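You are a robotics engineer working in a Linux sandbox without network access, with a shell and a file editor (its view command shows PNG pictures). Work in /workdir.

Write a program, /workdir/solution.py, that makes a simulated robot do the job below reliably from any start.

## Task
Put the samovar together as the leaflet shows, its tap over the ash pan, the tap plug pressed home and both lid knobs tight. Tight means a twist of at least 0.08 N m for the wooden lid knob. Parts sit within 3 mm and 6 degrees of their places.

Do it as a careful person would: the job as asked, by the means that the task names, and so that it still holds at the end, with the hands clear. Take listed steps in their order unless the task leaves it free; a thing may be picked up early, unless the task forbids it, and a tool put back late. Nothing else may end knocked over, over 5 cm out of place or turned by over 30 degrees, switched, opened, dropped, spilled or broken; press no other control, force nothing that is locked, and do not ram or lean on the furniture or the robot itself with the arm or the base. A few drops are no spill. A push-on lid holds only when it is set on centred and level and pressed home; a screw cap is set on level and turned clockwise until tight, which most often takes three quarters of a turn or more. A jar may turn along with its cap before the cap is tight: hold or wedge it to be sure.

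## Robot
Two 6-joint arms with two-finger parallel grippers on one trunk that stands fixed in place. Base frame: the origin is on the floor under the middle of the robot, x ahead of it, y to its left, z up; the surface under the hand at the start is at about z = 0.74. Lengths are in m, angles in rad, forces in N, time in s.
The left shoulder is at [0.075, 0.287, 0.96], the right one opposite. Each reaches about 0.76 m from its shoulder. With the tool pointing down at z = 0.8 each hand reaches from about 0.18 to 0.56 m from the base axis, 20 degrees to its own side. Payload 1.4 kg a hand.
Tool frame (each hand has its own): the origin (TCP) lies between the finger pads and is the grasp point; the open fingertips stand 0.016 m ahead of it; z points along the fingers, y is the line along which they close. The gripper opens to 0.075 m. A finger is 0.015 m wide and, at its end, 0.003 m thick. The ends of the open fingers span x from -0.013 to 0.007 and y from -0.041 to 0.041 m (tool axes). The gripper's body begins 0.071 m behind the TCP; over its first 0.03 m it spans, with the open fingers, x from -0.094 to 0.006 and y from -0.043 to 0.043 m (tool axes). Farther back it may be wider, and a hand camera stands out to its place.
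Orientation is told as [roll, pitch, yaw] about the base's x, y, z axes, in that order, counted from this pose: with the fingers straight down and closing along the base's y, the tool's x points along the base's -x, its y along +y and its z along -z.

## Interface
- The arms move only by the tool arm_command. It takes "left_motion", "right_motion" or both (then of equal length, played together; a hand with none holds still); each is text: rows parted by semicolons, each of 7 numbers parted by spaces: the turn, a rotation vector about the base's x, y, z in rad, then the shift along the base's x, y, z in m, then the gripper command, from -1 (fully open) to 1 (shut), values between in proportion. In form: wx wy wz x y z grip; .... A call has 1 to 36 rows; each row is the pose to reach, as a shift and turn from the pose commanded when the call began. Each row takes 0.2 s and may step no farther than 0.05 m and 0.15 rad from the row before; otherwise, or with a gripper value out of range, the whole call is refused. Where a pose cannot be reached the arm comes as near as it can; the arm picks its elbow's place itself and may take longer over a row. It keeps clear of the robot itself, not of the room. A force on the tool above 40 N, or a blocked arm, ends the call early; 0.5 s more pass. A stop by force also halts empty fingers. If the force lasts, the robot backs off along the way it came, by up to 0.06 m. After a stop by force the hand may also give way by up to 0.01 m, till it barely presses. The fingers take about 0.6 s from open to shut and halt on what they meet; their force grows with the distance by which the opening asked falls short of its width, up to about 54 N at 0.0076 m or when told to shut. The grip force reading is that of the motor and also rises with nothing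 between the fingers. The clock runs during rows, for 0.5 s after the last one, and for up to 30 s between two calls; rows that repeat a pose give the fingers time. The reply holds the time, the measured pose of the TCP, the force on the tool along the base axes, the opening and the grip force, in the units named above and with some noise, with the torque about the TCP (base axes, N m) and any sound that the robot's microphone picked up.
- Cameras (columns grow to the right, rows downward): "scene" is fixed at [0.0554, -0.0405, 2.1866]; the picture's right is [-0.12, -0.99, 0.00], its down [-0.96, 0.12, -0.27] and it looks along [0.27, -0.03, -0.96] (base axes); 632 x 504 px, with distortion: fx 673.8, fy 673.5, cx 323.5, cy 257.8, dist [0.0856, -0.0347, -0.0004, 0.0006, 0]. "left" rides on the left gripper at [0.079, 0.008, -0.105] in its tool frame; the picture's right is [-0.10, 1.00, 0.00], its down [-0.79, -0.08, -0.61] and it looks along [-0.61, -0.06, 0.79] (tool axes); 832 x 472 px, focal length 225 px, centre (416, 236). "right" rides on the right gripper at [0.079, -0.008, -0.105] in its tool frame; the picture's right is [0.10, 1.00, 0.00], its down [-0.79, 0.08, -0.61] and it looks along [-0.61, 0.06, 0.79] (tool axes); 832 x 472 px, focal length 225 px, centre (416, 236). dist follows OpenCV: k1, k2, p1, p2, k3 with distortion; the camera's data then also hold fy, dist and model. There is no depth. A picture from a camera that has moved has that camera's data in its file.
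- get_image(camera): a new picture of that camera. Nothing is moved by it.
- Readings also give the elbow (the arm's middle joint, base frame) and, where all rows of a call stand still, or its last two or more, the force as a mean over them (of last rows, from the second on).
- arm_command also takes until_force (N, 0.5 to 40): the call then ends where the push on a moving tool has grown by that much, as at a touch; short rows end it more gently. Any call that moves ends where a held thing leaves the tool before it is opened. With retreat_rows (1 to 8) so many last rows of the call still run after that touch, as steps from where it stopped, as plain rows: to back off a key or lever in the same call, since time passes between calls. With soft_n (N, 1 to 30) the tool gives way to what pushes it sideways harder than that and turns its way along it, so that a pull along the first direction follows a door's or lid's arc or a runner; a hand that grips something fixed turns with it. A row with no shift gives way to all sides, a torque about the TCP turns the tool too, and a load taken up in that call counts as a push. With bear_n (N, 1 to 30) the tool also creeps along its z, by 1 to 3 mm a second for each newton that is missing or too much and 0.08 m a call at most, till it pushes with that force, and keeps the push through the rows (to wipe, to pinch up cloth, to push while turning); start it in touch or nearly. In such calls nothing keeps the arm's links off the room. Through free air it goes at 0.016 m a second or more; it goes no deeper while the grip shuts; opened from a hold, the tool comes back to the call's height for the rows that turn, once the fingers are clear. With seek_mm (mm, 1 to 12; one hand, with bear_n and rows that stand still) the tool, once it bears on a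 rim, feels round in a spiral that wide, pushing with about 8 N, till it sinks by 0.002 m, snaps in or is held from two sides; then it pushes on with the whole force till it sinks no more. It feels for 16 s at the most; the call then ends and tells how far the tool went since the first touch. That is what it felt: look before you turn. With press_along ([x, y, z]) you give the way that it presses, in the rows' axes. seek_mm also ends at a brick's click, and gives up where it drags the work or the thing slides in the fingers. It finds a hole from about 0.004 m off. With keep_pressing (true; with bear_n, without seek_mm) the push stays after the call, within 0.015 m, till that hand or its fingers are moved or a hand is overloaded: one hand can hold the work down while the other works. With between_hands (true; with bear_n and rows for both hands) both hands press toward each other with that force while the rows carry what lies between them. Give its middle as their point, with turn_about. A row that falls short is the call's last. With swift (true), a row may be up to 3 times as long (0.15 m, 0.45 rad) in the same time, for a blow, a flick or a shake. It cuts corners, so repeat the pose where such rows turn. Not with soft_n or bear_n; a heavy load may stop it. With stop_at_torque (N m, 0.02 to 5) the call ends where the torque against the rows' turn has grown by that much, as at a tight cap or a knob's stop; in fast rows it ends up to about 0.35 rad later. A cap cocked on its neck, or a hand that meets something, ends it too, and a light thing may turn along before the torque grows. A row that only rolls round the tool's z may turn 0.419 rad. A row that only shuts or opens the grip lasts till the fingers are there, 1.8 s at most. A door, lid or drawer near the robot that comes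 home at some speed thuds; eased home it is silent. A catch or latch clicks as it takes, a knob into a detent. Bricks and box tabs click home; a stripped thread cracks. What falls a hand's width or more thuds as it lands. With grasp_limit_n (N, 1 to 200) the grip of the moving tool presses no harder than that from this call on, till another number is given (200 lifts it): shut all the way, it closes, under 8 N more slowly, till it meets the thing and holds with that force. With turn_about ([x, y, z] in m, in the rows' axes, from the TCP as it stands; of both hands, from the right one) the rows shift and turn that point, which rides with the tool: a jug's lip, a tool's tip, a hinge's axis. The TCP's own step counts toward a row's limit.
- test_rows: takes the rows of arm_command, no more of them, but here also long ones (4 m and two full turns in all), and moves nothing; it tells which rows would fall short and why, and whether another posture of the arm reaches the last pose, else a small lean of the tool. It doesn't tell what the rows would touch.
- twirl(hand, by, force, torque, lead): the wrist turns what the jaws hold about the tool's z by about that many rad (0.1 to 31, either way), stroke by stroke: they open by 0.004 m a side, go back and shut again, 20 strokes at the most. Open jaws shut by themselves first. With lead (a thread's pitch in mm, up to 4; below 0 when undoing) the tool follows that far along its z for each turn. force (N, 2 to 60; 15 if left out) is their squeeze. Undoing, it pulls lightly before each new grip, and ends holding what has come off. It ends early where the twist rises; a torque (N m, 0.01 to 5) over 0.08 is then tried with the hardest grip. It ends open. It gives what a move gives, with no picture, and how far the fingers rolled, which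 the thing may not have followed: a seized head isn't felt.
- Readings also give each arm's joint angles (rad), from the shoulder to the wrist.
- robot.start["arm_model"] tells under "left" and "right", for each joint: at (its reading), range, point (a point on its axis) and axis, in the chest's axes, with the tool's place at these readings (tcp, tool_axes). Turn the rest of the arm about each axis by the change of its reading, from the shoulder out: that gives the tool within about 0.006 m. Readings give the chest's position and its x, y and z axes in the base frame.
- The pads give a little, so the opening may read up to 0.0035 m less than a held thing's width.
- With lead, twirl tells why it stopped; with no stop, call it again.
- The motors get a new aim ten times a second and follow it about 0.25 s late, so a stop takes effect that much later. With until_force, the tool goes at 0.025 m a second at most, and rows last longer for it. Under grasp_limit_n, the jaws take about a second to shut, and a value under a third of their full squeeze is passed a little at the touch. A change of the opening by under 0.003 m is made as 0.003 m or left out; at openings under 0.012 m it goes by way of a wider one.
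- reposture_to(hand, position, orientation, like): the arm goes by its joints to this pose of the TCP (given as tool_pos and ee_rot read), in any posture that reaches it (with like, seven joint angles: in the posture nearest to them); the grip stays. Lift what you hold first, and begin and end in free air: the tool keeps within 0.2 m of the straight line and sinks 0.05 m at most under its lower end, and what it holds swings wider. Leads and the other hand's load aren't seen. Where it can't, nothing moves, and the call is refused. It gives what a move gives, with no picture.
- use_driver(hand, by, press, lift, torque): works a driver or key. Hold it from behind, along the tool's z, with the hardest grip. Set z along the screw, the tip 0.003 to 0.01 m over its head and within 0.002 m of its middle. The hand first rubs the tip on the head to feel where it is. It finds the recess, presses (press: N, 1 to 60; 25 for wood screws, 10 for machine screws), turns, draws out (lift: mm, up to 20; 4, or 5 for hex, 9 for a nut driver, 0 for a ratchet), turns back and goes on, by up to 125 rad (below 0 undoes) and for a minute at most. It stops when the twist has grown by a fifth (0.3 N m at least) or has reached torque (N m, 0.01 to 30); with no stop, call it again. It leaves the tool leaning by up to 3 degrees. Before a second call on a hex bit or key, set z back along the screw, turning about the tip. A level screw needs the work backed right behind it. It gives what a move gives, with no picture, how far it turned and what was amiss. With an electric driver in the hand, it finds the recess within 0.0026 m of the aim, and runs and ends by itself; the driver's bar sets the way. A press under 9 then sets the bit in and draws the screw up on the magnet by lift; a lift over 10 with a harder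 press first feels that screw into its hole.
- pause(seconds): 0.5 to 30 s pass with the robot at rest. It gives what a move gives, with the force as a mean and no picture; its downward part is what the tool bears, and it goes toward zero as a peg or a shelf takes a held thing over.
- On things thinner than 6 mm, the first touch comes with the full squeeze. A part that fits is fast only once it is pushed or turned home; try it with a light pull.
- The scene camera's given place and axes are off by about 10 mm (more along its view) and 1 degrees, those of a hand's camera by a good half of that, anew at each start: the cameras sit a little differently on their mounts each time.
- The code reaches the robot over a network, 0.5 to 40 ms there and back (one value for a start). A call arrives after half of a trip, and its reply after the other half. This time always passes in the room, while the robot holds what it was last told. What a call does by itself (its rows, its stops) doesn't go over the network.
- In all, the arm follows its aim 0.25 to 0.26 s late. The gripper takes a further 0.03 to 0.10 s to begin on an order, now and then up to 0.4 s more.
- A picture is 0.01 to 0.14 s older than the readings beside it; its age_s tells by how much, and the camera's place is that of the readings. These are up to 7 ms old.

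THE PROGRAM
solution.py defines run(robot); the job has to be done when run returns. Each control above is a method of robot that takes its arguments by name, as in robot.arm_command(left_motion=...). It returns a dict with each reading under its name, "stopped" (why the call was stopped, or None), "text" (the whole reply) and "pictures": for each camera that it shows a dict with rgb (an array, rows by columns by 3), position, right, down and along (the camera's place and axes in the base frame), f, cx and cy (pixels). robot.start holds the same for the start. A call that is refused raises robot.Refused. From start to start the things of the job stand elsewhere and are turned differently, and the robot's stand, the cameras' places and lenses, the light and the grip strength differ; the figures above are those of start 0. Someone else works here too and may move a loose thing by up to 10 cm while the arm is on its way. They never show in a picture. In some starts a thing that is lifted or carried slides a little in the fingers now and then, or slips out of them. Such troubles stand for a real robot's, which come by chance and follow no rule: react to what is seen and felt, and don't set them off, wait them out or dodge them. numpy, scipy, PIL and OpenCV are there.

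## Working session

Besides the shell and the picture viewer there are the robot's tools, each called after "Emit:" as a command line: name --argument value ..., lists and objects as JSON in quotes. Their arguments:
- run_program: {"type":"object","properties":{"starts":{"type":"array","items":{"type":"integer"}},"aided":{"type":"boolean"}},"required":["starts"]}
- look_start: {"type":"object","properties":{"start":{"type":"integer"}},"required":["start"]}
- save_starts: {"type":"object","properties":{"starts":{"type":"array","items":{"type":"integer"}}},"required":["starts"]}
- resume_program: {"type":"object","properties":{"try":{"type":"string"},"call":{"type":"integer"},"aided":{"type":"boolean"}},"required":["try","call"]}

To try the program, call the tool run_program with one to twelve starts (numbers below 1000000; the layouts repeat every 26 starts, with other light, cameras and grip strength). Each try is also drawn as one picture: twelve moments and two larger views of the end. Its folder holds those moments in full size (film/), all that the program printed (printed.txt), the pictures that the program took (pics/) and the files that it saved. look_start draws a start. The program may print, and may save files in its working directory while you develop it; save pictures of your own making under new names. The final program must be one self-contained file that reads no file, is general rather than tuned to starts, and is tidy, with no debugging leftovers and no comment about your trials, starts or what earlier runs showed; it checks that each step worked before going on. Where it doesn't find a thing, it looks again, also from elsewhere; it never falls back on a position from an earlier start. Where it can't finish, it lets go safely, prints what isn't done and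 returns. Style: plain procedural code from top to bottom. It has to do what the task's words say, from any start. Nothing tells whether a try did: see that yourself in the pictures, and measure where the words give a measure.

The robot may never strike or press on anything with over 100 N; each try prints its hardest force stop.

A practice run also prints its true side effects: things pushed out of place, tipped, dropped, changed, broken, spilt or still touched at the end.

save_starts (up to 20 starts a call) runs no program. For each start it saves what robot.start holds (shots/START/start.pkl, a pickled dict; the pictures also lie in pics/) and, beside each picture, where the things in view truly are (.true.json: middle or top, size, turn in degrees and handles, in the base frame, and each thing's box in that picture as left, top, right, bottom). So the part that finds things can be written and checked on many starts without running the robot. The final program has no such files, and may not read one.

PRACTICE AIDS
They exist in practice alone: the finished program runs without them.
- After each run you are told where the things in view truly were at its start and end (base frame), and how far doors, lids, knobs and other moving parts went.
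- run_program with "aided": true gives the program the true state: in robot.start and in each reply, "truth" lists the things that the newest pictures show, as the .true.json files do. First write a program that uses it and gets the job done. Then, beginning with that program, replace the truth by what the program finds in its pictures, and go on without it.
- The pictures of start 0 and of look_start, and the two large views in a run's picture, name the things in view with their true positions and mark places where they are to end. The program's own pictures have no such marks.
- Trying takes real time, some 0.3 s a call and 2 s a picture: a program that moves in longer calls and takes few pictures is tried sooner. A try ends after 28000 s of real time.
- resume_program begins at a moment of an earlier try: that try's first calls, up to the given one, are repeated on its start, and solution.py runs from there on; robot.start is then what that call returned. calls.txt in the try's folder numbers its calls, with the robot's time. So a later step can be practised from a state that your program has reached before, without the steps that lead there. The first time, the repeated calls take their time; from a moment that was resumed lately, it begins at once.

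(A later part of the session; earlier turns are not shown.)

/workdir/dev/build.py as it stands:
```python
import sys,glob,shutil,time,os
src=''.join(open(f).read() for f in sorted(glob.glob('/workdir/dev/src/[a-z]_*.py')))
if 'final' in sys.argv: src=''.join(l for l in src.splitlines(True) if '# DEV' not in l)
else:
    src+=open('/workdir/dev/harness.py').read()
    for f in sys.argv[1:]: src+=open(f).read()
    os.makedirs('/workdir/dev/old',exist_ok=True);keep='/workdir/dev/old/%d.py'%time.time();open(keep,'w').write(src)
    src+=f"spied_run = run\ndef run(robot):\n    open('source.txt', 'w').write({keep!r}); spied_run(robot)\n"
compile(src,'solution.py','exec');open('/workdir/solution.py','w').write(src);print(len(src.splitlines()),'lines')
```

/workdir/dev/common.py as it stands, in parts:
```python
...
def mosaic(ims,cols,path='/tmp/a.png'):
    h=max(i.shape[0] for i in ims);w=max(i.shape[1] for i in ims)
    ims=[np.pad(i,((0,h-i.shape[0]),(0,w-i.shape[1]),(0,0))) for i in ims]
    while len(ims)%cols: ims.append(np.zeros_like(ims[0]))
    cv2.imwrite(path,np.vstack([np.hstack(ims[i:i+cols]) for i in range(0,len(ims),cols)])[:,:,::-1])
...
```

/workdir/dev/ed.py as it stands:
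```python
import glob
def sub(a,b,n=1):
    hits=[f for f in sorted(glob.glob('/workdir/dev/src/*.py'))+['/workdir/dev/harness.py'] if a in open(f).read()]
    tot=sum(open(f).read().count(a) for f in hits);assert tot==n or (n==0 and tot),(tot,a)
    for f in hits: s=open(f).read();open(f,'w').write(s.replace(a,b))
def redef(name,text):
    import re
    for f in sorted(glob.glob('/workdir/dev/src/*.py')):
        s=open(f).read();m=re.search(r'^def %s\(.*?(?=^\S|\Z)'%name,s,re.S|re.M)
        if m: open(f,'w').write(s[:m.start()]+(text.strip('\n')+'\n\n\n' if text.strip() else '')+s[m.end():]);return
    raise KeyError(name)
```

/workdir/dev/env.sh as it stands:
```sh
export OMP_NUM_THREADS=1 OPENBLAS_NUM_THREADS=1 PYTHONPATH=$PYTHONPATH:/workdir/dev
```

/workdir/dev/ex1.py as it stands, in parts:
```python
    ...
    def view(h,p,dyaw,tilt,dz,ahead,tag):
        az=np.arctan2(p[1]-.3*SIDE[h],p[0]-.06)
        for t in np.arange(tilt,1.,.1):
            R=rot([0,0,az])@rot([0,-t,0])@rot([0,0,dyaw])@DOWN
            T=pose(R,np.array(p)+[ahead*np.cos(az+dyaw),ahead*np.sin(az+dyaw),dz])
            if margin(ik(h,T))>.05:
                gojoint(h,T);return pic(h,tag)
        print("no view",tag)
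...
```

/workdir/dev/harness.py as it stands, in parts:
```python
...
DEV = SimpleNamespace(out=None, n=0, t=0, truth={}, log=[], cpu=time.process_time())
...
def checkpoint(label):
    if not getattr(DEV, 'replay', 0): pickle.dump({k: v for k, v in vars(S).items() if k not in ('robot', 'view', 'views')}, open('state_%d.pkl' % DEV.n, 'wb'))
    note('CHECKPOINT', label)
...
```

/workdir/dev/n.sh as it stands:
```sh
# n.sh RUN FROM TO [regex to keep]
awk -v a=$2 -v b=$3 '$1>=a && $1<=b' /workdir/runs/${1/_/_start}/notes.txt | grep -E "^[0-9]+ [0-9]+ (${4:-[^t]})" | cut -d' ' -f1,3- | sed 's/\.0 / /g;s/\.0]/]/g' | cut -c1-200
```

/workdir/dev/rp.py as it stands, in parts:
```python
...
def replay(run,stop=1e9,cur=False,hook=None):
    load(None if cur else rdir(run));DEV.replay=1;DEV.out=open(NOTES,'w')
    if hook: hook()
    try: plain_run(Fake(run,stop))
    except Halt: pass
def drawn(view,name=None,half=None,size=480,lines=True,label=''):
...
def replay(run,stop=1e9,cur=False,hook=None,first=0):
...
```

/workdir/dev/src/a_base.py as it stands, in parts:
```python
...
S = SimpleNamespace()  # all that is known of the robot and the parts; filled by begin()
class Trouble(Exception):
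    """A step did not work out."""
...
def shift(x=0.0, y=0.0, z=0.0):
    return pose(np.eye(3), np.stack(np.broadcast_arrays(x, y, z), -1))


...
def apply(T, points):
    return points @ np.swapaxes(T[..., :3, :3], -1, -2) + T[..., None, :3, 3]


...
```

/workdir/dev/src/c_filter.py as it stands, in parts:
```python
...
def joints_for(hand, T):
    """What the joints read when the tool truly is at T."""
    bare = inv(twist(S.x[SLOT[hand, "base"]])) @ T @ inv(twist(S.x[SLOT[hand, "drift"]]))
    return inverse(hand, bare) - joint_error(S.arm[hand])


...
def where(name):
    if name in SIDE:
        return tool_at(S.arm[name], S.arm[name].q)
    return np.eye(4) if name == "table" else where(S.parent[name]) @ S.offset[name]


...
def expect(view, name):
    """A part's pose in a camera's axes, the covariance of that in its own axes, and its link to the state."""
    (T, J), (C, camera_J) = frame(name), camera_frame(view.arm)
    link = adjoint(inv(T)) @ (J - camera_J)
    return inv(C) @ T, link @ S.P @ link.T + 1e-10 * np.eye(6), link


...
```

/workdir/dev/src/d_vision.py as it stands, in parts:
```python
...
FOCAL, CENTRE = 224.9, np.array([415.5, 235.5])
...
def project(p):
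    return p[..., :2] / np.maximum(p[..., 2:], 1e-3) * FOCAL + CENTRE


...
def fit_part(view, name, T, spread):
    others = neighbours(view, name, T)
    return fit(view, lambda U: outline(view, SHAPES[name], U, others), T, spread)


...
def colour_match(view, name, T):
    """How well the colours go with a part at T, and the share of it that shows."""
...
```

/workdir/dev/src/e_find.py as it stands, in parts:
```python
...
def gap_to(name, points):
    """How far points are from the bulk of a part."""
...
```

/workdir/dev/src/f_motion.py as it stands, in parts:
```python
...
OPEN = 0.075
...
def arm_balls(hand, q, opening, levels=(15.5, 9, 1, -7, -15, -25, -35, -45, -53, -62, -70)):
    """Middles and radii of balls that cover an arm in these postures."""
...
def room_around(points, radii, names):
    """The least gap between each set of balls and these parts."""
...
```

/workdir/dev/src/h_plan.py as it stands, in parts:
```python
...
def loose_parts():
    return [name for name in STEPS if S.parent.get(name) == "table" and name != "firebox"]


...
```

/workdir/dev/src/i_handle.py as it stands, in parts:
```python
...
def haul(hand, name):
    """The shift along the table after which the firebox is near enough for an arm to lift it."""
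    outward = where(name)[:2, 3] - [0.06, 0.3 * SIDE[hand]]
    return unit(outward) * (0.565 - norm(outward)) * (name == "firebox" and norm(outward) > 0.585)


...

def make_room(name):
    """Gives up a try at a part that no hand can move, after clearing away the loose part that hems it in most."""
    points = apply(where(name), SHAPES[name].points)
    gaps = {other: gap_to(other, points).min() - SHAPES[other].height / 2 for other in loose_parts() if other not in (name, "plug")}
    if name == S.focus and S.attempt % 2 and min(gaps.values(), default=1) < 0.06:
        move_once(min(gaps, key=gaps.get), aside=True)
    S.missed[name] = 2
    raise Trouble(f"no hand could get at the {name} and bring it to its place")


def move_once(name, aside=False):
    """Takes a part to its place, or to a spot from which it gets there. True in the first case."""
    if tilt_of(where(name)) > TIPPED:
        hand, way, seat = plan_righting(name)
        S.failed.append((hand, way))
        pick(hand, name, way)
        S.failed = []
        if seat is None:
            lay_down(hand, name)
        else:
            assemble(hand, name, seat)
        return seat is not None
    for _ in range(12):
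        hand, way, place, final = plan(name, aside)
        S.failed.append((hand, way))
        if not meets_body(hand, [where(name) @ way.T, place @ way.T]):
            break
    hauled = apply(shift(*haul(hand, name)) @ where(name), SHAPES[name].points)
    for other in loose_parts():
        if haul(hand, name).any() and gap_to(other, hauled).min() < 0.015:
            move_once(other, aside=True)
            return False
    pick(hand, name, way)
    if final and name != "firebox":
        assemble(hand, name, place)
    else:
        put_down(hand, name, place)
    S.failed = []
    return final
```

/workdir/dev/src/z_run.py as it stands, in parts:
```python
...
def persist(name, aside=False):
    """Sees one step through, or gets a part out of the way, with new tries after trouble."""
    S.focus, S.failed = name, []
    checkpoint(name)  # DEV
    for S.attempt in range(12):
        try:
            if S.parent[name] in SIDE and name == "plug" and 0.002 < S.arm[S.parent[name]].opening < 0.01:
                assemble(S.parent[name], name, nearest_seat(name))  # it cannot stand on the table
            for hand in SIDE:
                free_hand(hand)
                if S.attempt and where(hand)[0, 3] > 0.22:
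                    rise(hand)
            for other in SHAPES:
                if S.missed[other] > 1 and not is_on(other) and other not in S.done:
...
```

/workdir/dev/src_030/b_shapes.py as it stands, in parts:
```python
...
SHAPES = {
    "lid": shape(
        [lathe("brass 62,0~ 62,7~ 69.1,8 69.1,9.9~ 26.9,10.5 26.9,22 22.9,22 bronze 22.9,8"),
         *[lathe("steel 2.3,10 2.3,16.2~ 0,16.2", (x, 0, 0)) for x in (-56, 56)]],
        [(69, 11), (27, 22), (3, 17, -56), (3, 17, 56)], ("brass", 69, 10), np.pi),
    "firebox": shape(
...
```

```bash
cd /workdir/dev; . env.sh; ./n.sh 034_47 40 180 'plan|TROUBLE|find boiler|hold fire' | cut -c1-150; n=$(grep -m1 "TROUBLE the boiler" ../runs/034_start47/notes.txt | cut -d' ' -f1); ./n.sh 034_47 $((n-2)) $((n+5)) 'track boiler|follow'; cat src/d_vision.py | sed -n '/^def colour_match/,$p'
```

```text
46 plan pan 3.73 left 42.00 False [47 26] [-7 28 50 -30 -1 1] [-7 31 44 -26 -5 -4]
66 plan firebox 3.47 left 43.00 True [32.1 12] [-32 64 -35 18 -5 -4] [-19 21 38 26 43 86]
66 plan boiler 6.74 left 70.00 False [39 -34] [-20 37 12 -26 -31 -11] [-59 65 -41 -5 14 7]
68 TROUBLE the boiler is not where it was
74 find boiler [60.5 18.1] [63.2 17.4] tilt 0 toward 0 0.59 2
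74 find boiler [46.4 -9.2] [47 -8.5] tilt 0 toward 0 0.02 1
74 find boiler [69.8 -52.7] [67.4 -52.2] tilt 0 toward 0 0.05 1
74 plan firebox 4.28 left 43.00 True [32.1 12] [-34 65 -38 22 -16 -17] [-20 15 48 8 40 65]
74 plan crown 1.61 left 12.00 False [35 46] [-34 60 -31 48 -1 -3] [30 26 31 20 -1 1]
98 plan firebox 3.43 left 43.00 True [32.1 12] [-32 63 -33 16 -5 -4] [-19 21 38 26 43 86]
98 plan boiler 6.62 left 70.00 False [39 -34] [-20 37 12 -25 -31 -11] [-59 64 -39 -5 15 7]
100 TROUBLE the boiler is not where it was
106 find boiler [60.5 15.4] [63.3 17.4] tilt 0 toward 0 0.57 2
106 find boiler [73.7 19.6] [72 21] tilt 0 toward 0 0.06 2
106 plan firebox 4.36 left 43.00 True [32.1 12] [-34 66 -38 22 -16 -17] [-19 15 48 8 41 65]
106 plan boiler 7.49 left 70.00 False [39 -34] [-23 42 2 -13 -47 -21] [-63 63 -37 -7 -3 0]
109 TROUBLE the boiler is not where it was
115 find boiler [60.2 17.8] [63.3 17.4] tilt 0 toward 0 0.58 2
115 find boiler [46.7 -9.5] [45.9 -13.1] tilt 0 toward 0 0.03 1
115 find boiler [69.5 -51.8] [68 -53.1] tilt 0 toward 0 0.05 1
115 plan firebox 4.53 left 43.00 True [32.1 12] [-29 63 -32 16 7 8] [-19 28 27 44 43 106]
115 plan boiler 8.51 left 70.00 False [39 -34] [-26 50 -17 12 -61 -39] [-67 66 -44 -1 -21 -7]
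118 TROUBLE the boiler is not where it was
124 find boiler [61.4 18.1] [63.3 17.4] tilt 0 toward 0 0.56 2
124 find boiler [51.2 -10.1] [51.2 -10.1] tilt 0 toward 0 0.00 0
124 plan firebox 4.98 right 43.00 False [39 6] [25 62 -31 20 -8 -4] [46 36 18 -4 0 5]
137 hold firebox 65.50 [0.4 -0.5 0.2] [-0.1 -0.1 0.5] tilt 2.50 z 19.55 mass 1.29
139 hold firebox 65.30 [1.1 -1.6 -6.9] [-0.4 -0.3 0.1] tilt 1.31 z 27.18 mass 1.32
147 plan firebox -1.28 left 0.00 True [32.1 12] [-32 45 -6 51 1 -45] [-39 29 21 40 1 37]
161 hold firebox 65.50 [-0.3 0.7 -0.6] [0 0.1 -0] tilt 0.80 z 26.89 mass 1.27
163 hold firebox 65.50 [-0.2 1 -5.4] [0.3 0.1 0.2] tilt 0.57 z 30.24 mass 1.31
66 track boiler True 0.64 0.93 0.42 375.80 1.10 [-0.6 0.7 0.5 2.4 -0.6 3.1]
67 follow left 10 [3 7 -11 12 0 4] [-1 1 -1 -1 -1 -1] 0.09 1
69 follow left 4 [-1 6 -2 13 -1 -2] [1 -1 -1 1 1 1] 0.09 1
70 follow left 12 [2 5 4 -0 3 0] [1 -1 -1 1 1 1] 0.09 1
71 track boiler True 0.65 0.87 1.00 1314.85 0.65 [-0.6 -1 0.4 1.2 -0 1.4]
72 follow left 14 [4 3 -1 3 1 -1] [1 -1 1 1 -1 -1] 0.09 1
73 follow right 18 [-8 22 -32 25 -4 -1] [1 1 -1 -1 -1 -1] 0.00 1
def colour_match(view, name, T):
    """How well the colours go with a part at T, and the share of it that shows."""
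    form = SHAPES[name]
    corners = project(apply(T, form.points))
    uv = corners.min(0) + np.ptp(corners, axis=0) * np.mgrid[-.1:1.1:24j, -.1:1.1:24j].reshape(2, -1).T
    depth, tones = cast([(form, T)], rays(uv))
    shown = (depth < cast(neighbours(view, name, T), rays(uv))[0]) & in_sight(view, uv)
    on_green = S.parent.get(name, "table") == "table" and tilt_of(camera_frame(view.arm)[0] @ T) < TIPPED
    reflects = (tones == TONE["mirror"]) & (not on_green)
    return np.maximum(likeness(view, uv, tones), reflects) @ shown / max(shown.sum(), 1), shown.sum() / max((depth < 9).sum(), 1)


def clear_of_hands(hand, opening, others=()):
    """The pixels of a hand's camera that neither its own gripper nor other convex pieces cover."""
    clear = np.full((472, 832), 255, np.uint8)
    for piece in [*(apply(inv(S.mount[hand]), p) for p in hand_pieces(opening)), *others]:
        if (piece[:, 2] > 0.01).any():
            corners = project(np.c_[piece[:, :2], np.maximum(piece[:, 2], 0.01)])
            cv2.fillConvexPoly(clear, cv2.convexHull(np.int32(corners.round())), 0)
    return cv2.erode(clear, np.ones((7, 7)), borderValue=0)


def make_view(hand, rgb):
    """A picture together with the arm's readings and with the gains that make the table its usual green."""
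    fine = cv2.GaussianBlur(np.float32(rgb), (0, 0), 0.7)
    view = SimpleNamespace(arm=S.arm[hand], fine=fine, soft=cv2.GaussianBlur(fine, (0, 0), 3))
    if hand not in S.mount:
        S.mount[hand] = find_mount(view)
    from_world = inv(camera_frame(view.arm)[0])
    other = [apply(from_world @ where(OTHER[hand]), p) for p in hand_pieces(S.arm[OTHER[hand]].opening)]
    if inv(from_world)[0, 3] < 0.16:
        shelf = apply(from_world, np.mgrid[-.1:.14:13j, -.5:.5:51j, .7:.888:2j].reshape(3, -1).T)
        other.append(shelf[shelf[:, 2] > 0.01])
    view.clear = clear_of_hands(hand, view.arm.opening, other)
    uv = project(apply(from_world, np.mgrid[.28:.62:30j, -.45:.5:80j, TABLE:TABLE:1j].reshape(3, -1).T))
    colours = sample(fine, uv[in_sight(view, uv)])
    if hand in S.gain:
        colours = colours[np.abs(np.log(colours * S.gain[hand] + 30) @ OPPONENT - TINT[0])[:, 1:].max(1) < 0.12]
    if len(colours) > 50:
        S.gain[hand] = np.float32([115, 145, 120]) / np.median(colours, 0)
    view.gain = S.gain.get(hand, 1)
    return view


def find_mount(view):
    """The camera's pose on its hand, from the outline of the fingers."""
    side = SIDE[view.arm.hand]
    lines = [(np.array(line) / 1000 + [0, s * view.arm.opening / 2, 0])[::side] * [1, side, 1]
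             for s, line in FINGER_OUTLINES.items()]
    edges = np.array([[*(a + s * (b - a)), *unit(b - a) / 1000]
                      for line in lines for a, b in zip(line, line[1:]) for s in stations(norm(b - a))])
    step, weight = np.tile([1, 0, 0], (len(edges), 1)), np.full(len(edges), 2)
    T = inv(shift(.079, .0075 * side, -.1045) @ spin(np.pi / 2 + .0975 * side) @ spin(-.659, (1, 0, 0)))
    moves = np.pad(np.mgrid[-8:9, -6:7, -8:9].reshape(3, -1).T, ((0, 0), (0, 3)))
    for pitch in 0.002, 0.0007:
        T = T @ twist(best_move(view, edges, step, weight, T, moves * pitch, 0))
    for _ in range(3):
        T = fit(view, lambda _: (edges, step, weight), T, np.diag([.002] * 3 + [.008] * 3) ** 2).T
    return inv(T)


def track(view, names):
    """Fits known parts in a picture, the surest first, and updates the filter. Tells of each in sight if it is there."""
    eye = camera_frame(view.arm)[0][:3, 3]
    seen = {}
    for name in sorted(names, key=lambda n: norm(where(n)[:3, 3] - eye) / min(SHAPES[n].radius, 0.05)):
        T, spread, link = expect(view, name)
        least_share, least_score = (0.03, 0.28 if name == "plug" else 0.36) if name in [S.focus, *S.done] else (0.25, 0.46)
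        if S.parent[name] in SIDE:
            least_score = 0.2
        share = colour_match(view, name, T)[1] if norm(T[:3, 3]) < 0.7 else 0
        fitted = share >= least_share and fit_part(view, name, T, spread)
        if not fitted:
            continue
        if S.parent[name] == "table" and share > (0.3 if name == S.focus else 0.5) and (fitted.surprise > 3 or fitted.score < 0.48):
            nudge = standing(0.005, 0.06)
            wider = spread + covariance(name, nudge)
            second = fit_part(view, name, T, wider)
            if (second and second.score > max(0.48, fitted.score + (0.08 if fitted.surprise < 3 else -0.01))
                    and colour_match(view, name, second.T)[0] > 0.7):
                doubt(name, nudge)
                fitted, spread = second, wider
                note("nudged", name, second.move * 1000)  # DEV
        colour, share = colour_match(view, name, fitted.T)
        unsure = share < 0.5 and name not in [S.focus, *S.done]
        seen[name] = bool(fitted.score > least_score - 0.09 * (colour > 0.92) and colour > least_score + 0.05
                          and fitted.surprise < (2.5 if unsure else 4.5))
        note("track", name, seen[name], fitted.score, colour, share, fitted.size, fitted.surprise, fitted.move * 1000)  # DEV
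        if seen[name]:
            absorb(link, spread, fitted)
            S.missed[name] = 0
        elif share > 0.4 and fitted.size > 60 and fitted.score * colour < 0.2:
            S.missed[name] += 1
    return seen
```

```bash
cd /workdir/dev; . env.sh; cat > e1.py <<'E'
from ed import *
sub('''    corners = project(apply(T, form.points))
    uv = corners.min(0)''','''    corners = np.clip(project(apply(T, form.points)), CENTRE - 700, CENTRE + 700)
    uv = corners.min(0)''')
sub('''    hauled = apply(shift(*haul(hand, name)) @ where(name), SHAPES[name].points)
    for other in loose_parts():
        if haul(hand, name).any() and gap_to(other, hauled).min() < 0.015:
            move_once(other, aside=True)
            return False
''','''    for other in loose_parts() if haul(hand, name).any() else ():
        hauled = shift(*haul(hand, name))
        if min(gap_to(name, apply(inv(hauled) @ where(other), SHAPES[other].points)).min(),
               room_around(*arm_balls(hand, joints_for(hand, hauled @ where(name) @ way.T), OPEN), [other])) < 0.01:
            move_once(other, aside=True)
            return False
''')
E
python e1.py; cat > /tmp/a.py <<'E'
exec(open('rp.py').read())
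def hook():
    import re
    s=open('/workdir/dev/src/d_vision.py').read();exec(re.search(r'^def colour_match\(.*?(?=^\S)',s,re.S|re.M)[0],globals())
replay('034_47',68,hook=hook,first=66);mosaic([drawn(S.view['left'])],1)
E
python /tmp/a.py; grep "^68 .*track" /tmp/notes.txt | cut -c1-120
```

```text
Trying again, since the boiler is not where it was.
```

View /tmp/a.png

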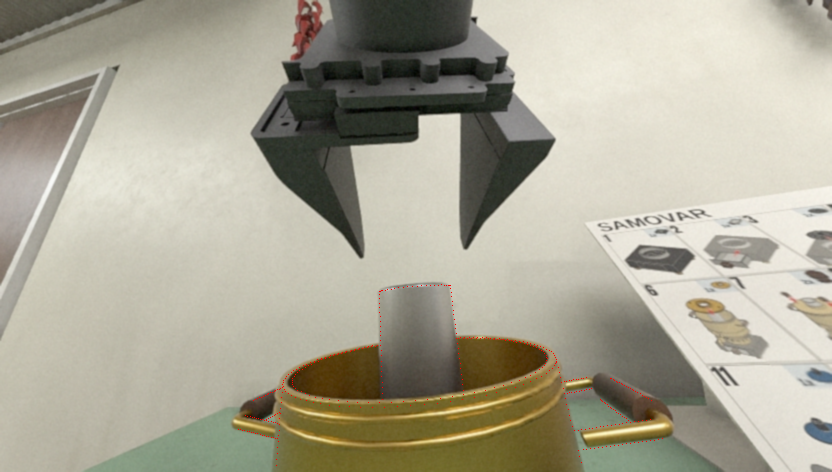

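```bash
cd /workdir/dev; . env.sh; cat >> /tmp/a.py <<'E'
v=S.view['left'];T,sp,_=expect(v,'boiler');print(colour_match(v,'boiler',T), project(apply(T, SHAPES['boiler'].points)).min(0),project(apply(T, SHAPES['boiler'].points)).max(0));f=fit_part(v,'boiler',T,sp);print(f and (f.score,f.size))
E
python /tmp/a.py; sed -n '1,/^def colour_match/p' src/d_vision.py
```

```text
Trying again, since the boiler is not where it was.
(np.float64(0.9417983161078559), np.float64(0.20610687022900764)) [164.0 -26242.1] [4763.3 186.2]
(np.float64(0.6358261727067193), np.float64(1005.4954907967477))
# ---------------------------------------------------------------- fitting outlines to pictures

FOCAL, CENTRE = 224.9, np.array([415.5, 235.5])
OPPONENT = np.float32([[.333, .333, .333], [1.5, -1.5, 0], [.4, .4, -.8]]).T
FINGER_OUTLINES = {
    -1: [(-44, -23.5, -62.5), (7, -24, -62.3), (7.2, -23.8, -54.6), (7.3, -6.5, -13.5), (6.9, -1.9, 13.6), (5.4, 0, 15),
         (-4.8, 0, 15.1), (-17.6, 0, 1.1), (-49.3, 0, -45.9)],
    1: [(-39.5, 0, -36.5), (-17.6, 0, 1.1), (-4.7, 0, 15.3), (5.7, 0, 14.7), (6.7, 2.1, 13.9), (7.1, 6.8, -13.4),
        (7.1, 21.3, -47.9), (6.1, 23.1, -51.8), (4.6, 24.3, -69.3), (-32, 24.5, -69.1)]}


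def project(p):
    return p[..., :2] / np.maximum(p[..., 2:], 1e-3) * FOCAL + CENTRE


def rays(uv):
    return np.concatenate([(uv - CENTRE) / FOCAL, np.ones_like(uv[..., :1])], -1)


def sample(image, uv):
    if uv.size == 0:
        return np.zeros(uv.shape[:-1] + image.shape[2:], image.dtype)
    values = cv2.remap(image, np.float32(uv).reshape(len(uv), -1, 2), None, cv2.INTER_LINEAR, borderMode=cv2.BORDER_REPLICATE)
    return values.reshape(uv.shape[:-1] + image.shape[2:])


def in_sight(view, uv):
    return sample(view.clear, uv) == 255


def cast(bodies, points):
    """For rays from the camera through the points: the share of the way at which a body is met, and its tone."""
    shares, tones = [np.full(len(points), 1e9)], [np.zeros(len(points))]
    for form, T in bodies:
        eye, ways = inv(T)[:3, 3], points @ T[:3, :3]
        for planes in form.solids:
            slope = ways @ planes[:, :3].T + 1e-12
            t = -(planes[:, :3] @ eye + planes[:, 3]) / slope
            enter, leave = np.where(slope < 0, t, 0), np.where(slope > 0, t, np.inf).min(1)
            shares.append(np.where(enter.max(1) < leave, enter.max(1), np.inf))
            tones.append(planes[enter.argmax(1), 4])
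        if len(form.cones):
            e, up = eye - form.cones[:, :3], form.cones[:, 3:6]
            height, r, flare, tone = form.cones[:, 6:].T
            k, ez, dz = flare / height, (e * up).sum(1), ways @ up.T
            a = (ways * ways).sum(1)[:, None] - (1 + k * k) * dz * dz
            b = ways @ e.T - (ez + k * (r + k * ez)) * dz
            square = b * b - a * ((e * e).sum(1) - ez * ez - (r + k * ez) ** 2)
            t = (np.multiply.outer([-1, 1], np.sqrt(np.abs(square))) - b) / a
            z = ez + t * dz
            t = np.where((square > 0) & (t > 0) & (z >= 0) & (z <= height), t, np.inf).min(0)
            shares.append(t.min(1))
            tones.append(tone[t.argmin(1)])
    return np.min(shares, 0), np.array(tones, int)[np.argmin(shares, 0), np.arange(len(points))]


def neighbours(view, name, T):
    """The known parts that may show before or behind a part at T, all in the camera's axes."""
    from_world = inv(camera_frame(view.arm)[0])
    middle = apply(T, SHAPES[name].middle)[0]
    bodies = []
    for other in S.parent:
        form, U = SHAPES[other], from_world @ where(other)
        at = apply(U, form.middle)[0]
        if other != name and norm(unit(at) - unit(middle)) < form.radius / norm(at) + SHAPES[name].radius / norm(middle):
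            bodies.append((form, U))
    return bodies


def edge_pixels(edges, T):
    """Pixel, normal and length in the picture of each piece of edge."""
    uv = project(apply(T, edges[:, :3]))
    run = project(apply(T, edges[:, :3] + edges[:, 3:6])) - uv
    return uv, unit(run[:, ::-1] * [1, -1]), norm(run, axis=1)


def outline(view, form, T, others):
    """The edges of a shape at T that should show, the colour step across each, and its weight."""
    edges, bodies = form.edges, [(form, T), *others]
    sight = edges[:, :3] - inv(T)[:3, 3]
    a, b = (np.einsum("ij,ij->i", sight, edges[:, k:k + 3]) < 0 for k in (6, 9))
    edges = edges[np.where(edges[:, 12] > 0, a | b, a != b)]
    points = apply(T, edges[:, :3] + 0.0004 * unit(edges[:, 6:9] + edges[:, 9:12]))
    shown = in_sight(view, project(points))
    edges = edges[shown][cast(bodies, points[shown])[0] > 1]
    uv, normal, length = edge_pixels(edges, T)
    step = np.subtract(*np.split(TINT[cast(bodies, rays(np.r_[uv + .8 * normal, uv - .8 * normal]))[1]], 2))
    return edges, step, np.minimum(length, 2.5) * np.where(step.any(1), 1, 0.4)


def pixel_motion(points, T):
    """How points of a body move in the picture for a small shift and turn in its own axes."""
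    p = apply(T, points)
    slope = FOCAL / p[:, 2, None, None] * (T[:2, :3] - (p[:, :2] / p[:, 2:])[:, :, None] * T[2, :3])
    return np.concatenate([slope, np.cross(points[:, None], slope)], 2)


def edge_strength(difference, level, step):
    """Size of colour differences, and how far each is an edge with the step that is expected."""
    slope = difference / (level + 30) @ OPPONENT
    size = np.sqrt(np.einsum("...i,...i", slope, slope)) + 1e-6
    agrees = 1 / (1 + np.exp(-8 * (slope @ np.float32(step[:, :, None]))[..., 0] / size))
    return size, agrees * np.maximum(size - 0.02, 0) / (size + 0.08)


def edge_offsets(view, uv, normal, step, reach):
    """How far along its normal each edge is seen, and how surely."""
    s = np.arange(-np.ceil(2.5 * reach + 2.5), np.ceil(2.5 * reach + 3.5))
    at = uv[:, None] + s[:, None] * normal[:, None]
    colours = sample(view.fine, at)
    size, strength = edge_strength(colours[:, 2:] - colours[:, :-2], sample(view.soft, at[:, 1:-1]), step)
    a, b, c = size[:, :-2], size[:, 1:-1], size[:, 2:]
    offset = s[2:-2] + np.clip(0.5 * (c - a) / np.maximum(2 * b - a - c, 1e-9), -.5, .5)
    weight = ((b > a) & (b >= c)) * strength[:, 1:-1] ** 2 * np.exp(-.5 * (offset / reach) ** 2)
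    total = weight.sum(1)
    return (weight * offset).sum(1) / (total + 1e-12), total / (total + .15)


def best_move(view, edges, step, weight, T, moves, penalty):
    """Of many moves of an outline, the one that lays it best on the picture's edges."""
    some = np.searchsorted(np.cumsum(weight), (np.arange(90) + .5) / 90 * weight.sum())
    uv, normal, _ = edge_pixels(edges[some], T)
    at = uv[:, None] + np.swapaxes(pixel_motion(edges[some, :3], T) @ moves.T, 1, 2)
    ahead, behind = (sample(view.fine, at + d * normal[:, None]) for d in (1.6, -1.6))
    return moves[np.argmax(edge_strength((ahead - behind) / 2, (ahead + behind) / 2, step[some])[1].mean(0) - penalty)]


def fit(view, edges_at, T, spread):
    """Moves an outline, expected at T with this covariance, onto the picture. None if too little of it shows."""
    edges, step, weight = edges_at(T)
    if weight.sum() < 20:
        return None
    centre = np.average(edges[:, :3], 0, weight)
    motion = pixel_motion(centre[None], T)[0]
    variances, axes = np.linalg.eigh(motion @ spread @ motion.T)
    move = np.zeros(6)
    if variances[1] > 1:
        counts = np.minimum(np.ceil(2 * np.sqrt(variances)), 18).astype(int)
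        grid = np.array(list(product(*[np.linspace(-3.3, 3.3, 2 * n + 1) for n in counts])))
        grid = grid[norm(grid, axis=1) < 3.5]
        moves = grid / np.sqrt(variances) @ axes.T @ motion @ spread
        move = best_move(view, edges, step, weight, T, moves, 0.004 * (grid ** 2).sum(1))
    lever = adjoint(shift(*centre))
    floor = lever @ np.diag([0.0002 + 0.001 * norm(T[:3, 3])] * 3 + [0.004] * 3) ** 2 @ lever.T
    uv = project(apply(T, edges[:, :3]))
    depth_error = (centre - inv(T)[:3, 3]) * 0.25 / norm(uv.std(0))
    floor[:3, :3] += np.outer(depth_error, depth_error)
    for reaches in (2.2, 1.8, 1.4), (1.2, 1.0, 0.9, 0.9):
        edges, step, weight = edges_at(T @ twist(move))
        for reach in reaches:
            uv, normal, _ = edge_pixels(edges, T @ twist(move))
            offset, sure = edge_offsets(view, uv, normal, step, reach)
            J = np.einsum("ij,ijk->ik", normal, pixel_motion(edges[:, :3], T @ twist(move)))
            weighted = J.T * sure * weight / 2.5
            soften = inv(np.eye(6) + weighted @ J @ floor)
            after = inv(soften @ weighted @ J + inv(spread))
            move = after @ soften @ weighted @ (offset + J @ move)
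    return SimpleNamespace(move=move, spread=after, T=T @ twist(move), size=weight.sum(),
                           score=sure @ weight / (weight.sum() + 5), surprise=np.sqrt(move @ inv(spread) @ move))


def fit_part(view, name, T, spread):
    others = neighbours(view, name, T)
    return fit(view, lambda U: outline(view, SHAPES[name], U, others), T, spread)


def likeness(view, uv, tones):
    """How well the colours at these pixels go with these tones, from 0 to 1."""
    miss = (np.log(sample(view.fine, uv) * view.gain + 30) @ OPPONENT - TINT[tones]) / TINT_SPREAD[tones]
    return 1 / (1 + (np.einsum("...i,...i", miss, miss) / 7) ** 3)


def colour_match(view, name, T):
```

```bash
cd /workdir/dev; . env.sh; cat > e1.py <<'E'
from ed import *
redef('make_room','''
def make_room(name):
    """Gives up a try at a part that no hand can move, after clearing away the loose part that hems it in most."""
    S.missed[name], points = 2, apply(where(name), SHAPES[name].points)
    gaps = {other: gap_to(other, points).min() - SHAPES[other].height / 2
            for other in loose_parts() if other != "plug" and S.missed[other] < 2}
    if S.attempt % 2 and min(gaps.values(), default=1) < 0.06:
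        move_once(min(gaps, key=gaps.get), aside=True)
    raise Trouble(f"no hand could get at the {name} and bring it to its place")
''')
sub('''True in the first case."""
''','''True in the first case."""
    S.focus = name
''')
sub('''    S.focus, S.failed = name, []
    checkpoint(name)  # DEV
    for S.attempt in range(12):
''','''    S.focus = name  # DEV
    S.failed = []
    checkpoint(name)  # DEV
    for S.attempt in range(12):
        S.focus = name
''')
E
python e1.py; python mock.py 21 | tail -3; python build.py
```

```text
21 [31 10] 180 12 841
2275 lines
```

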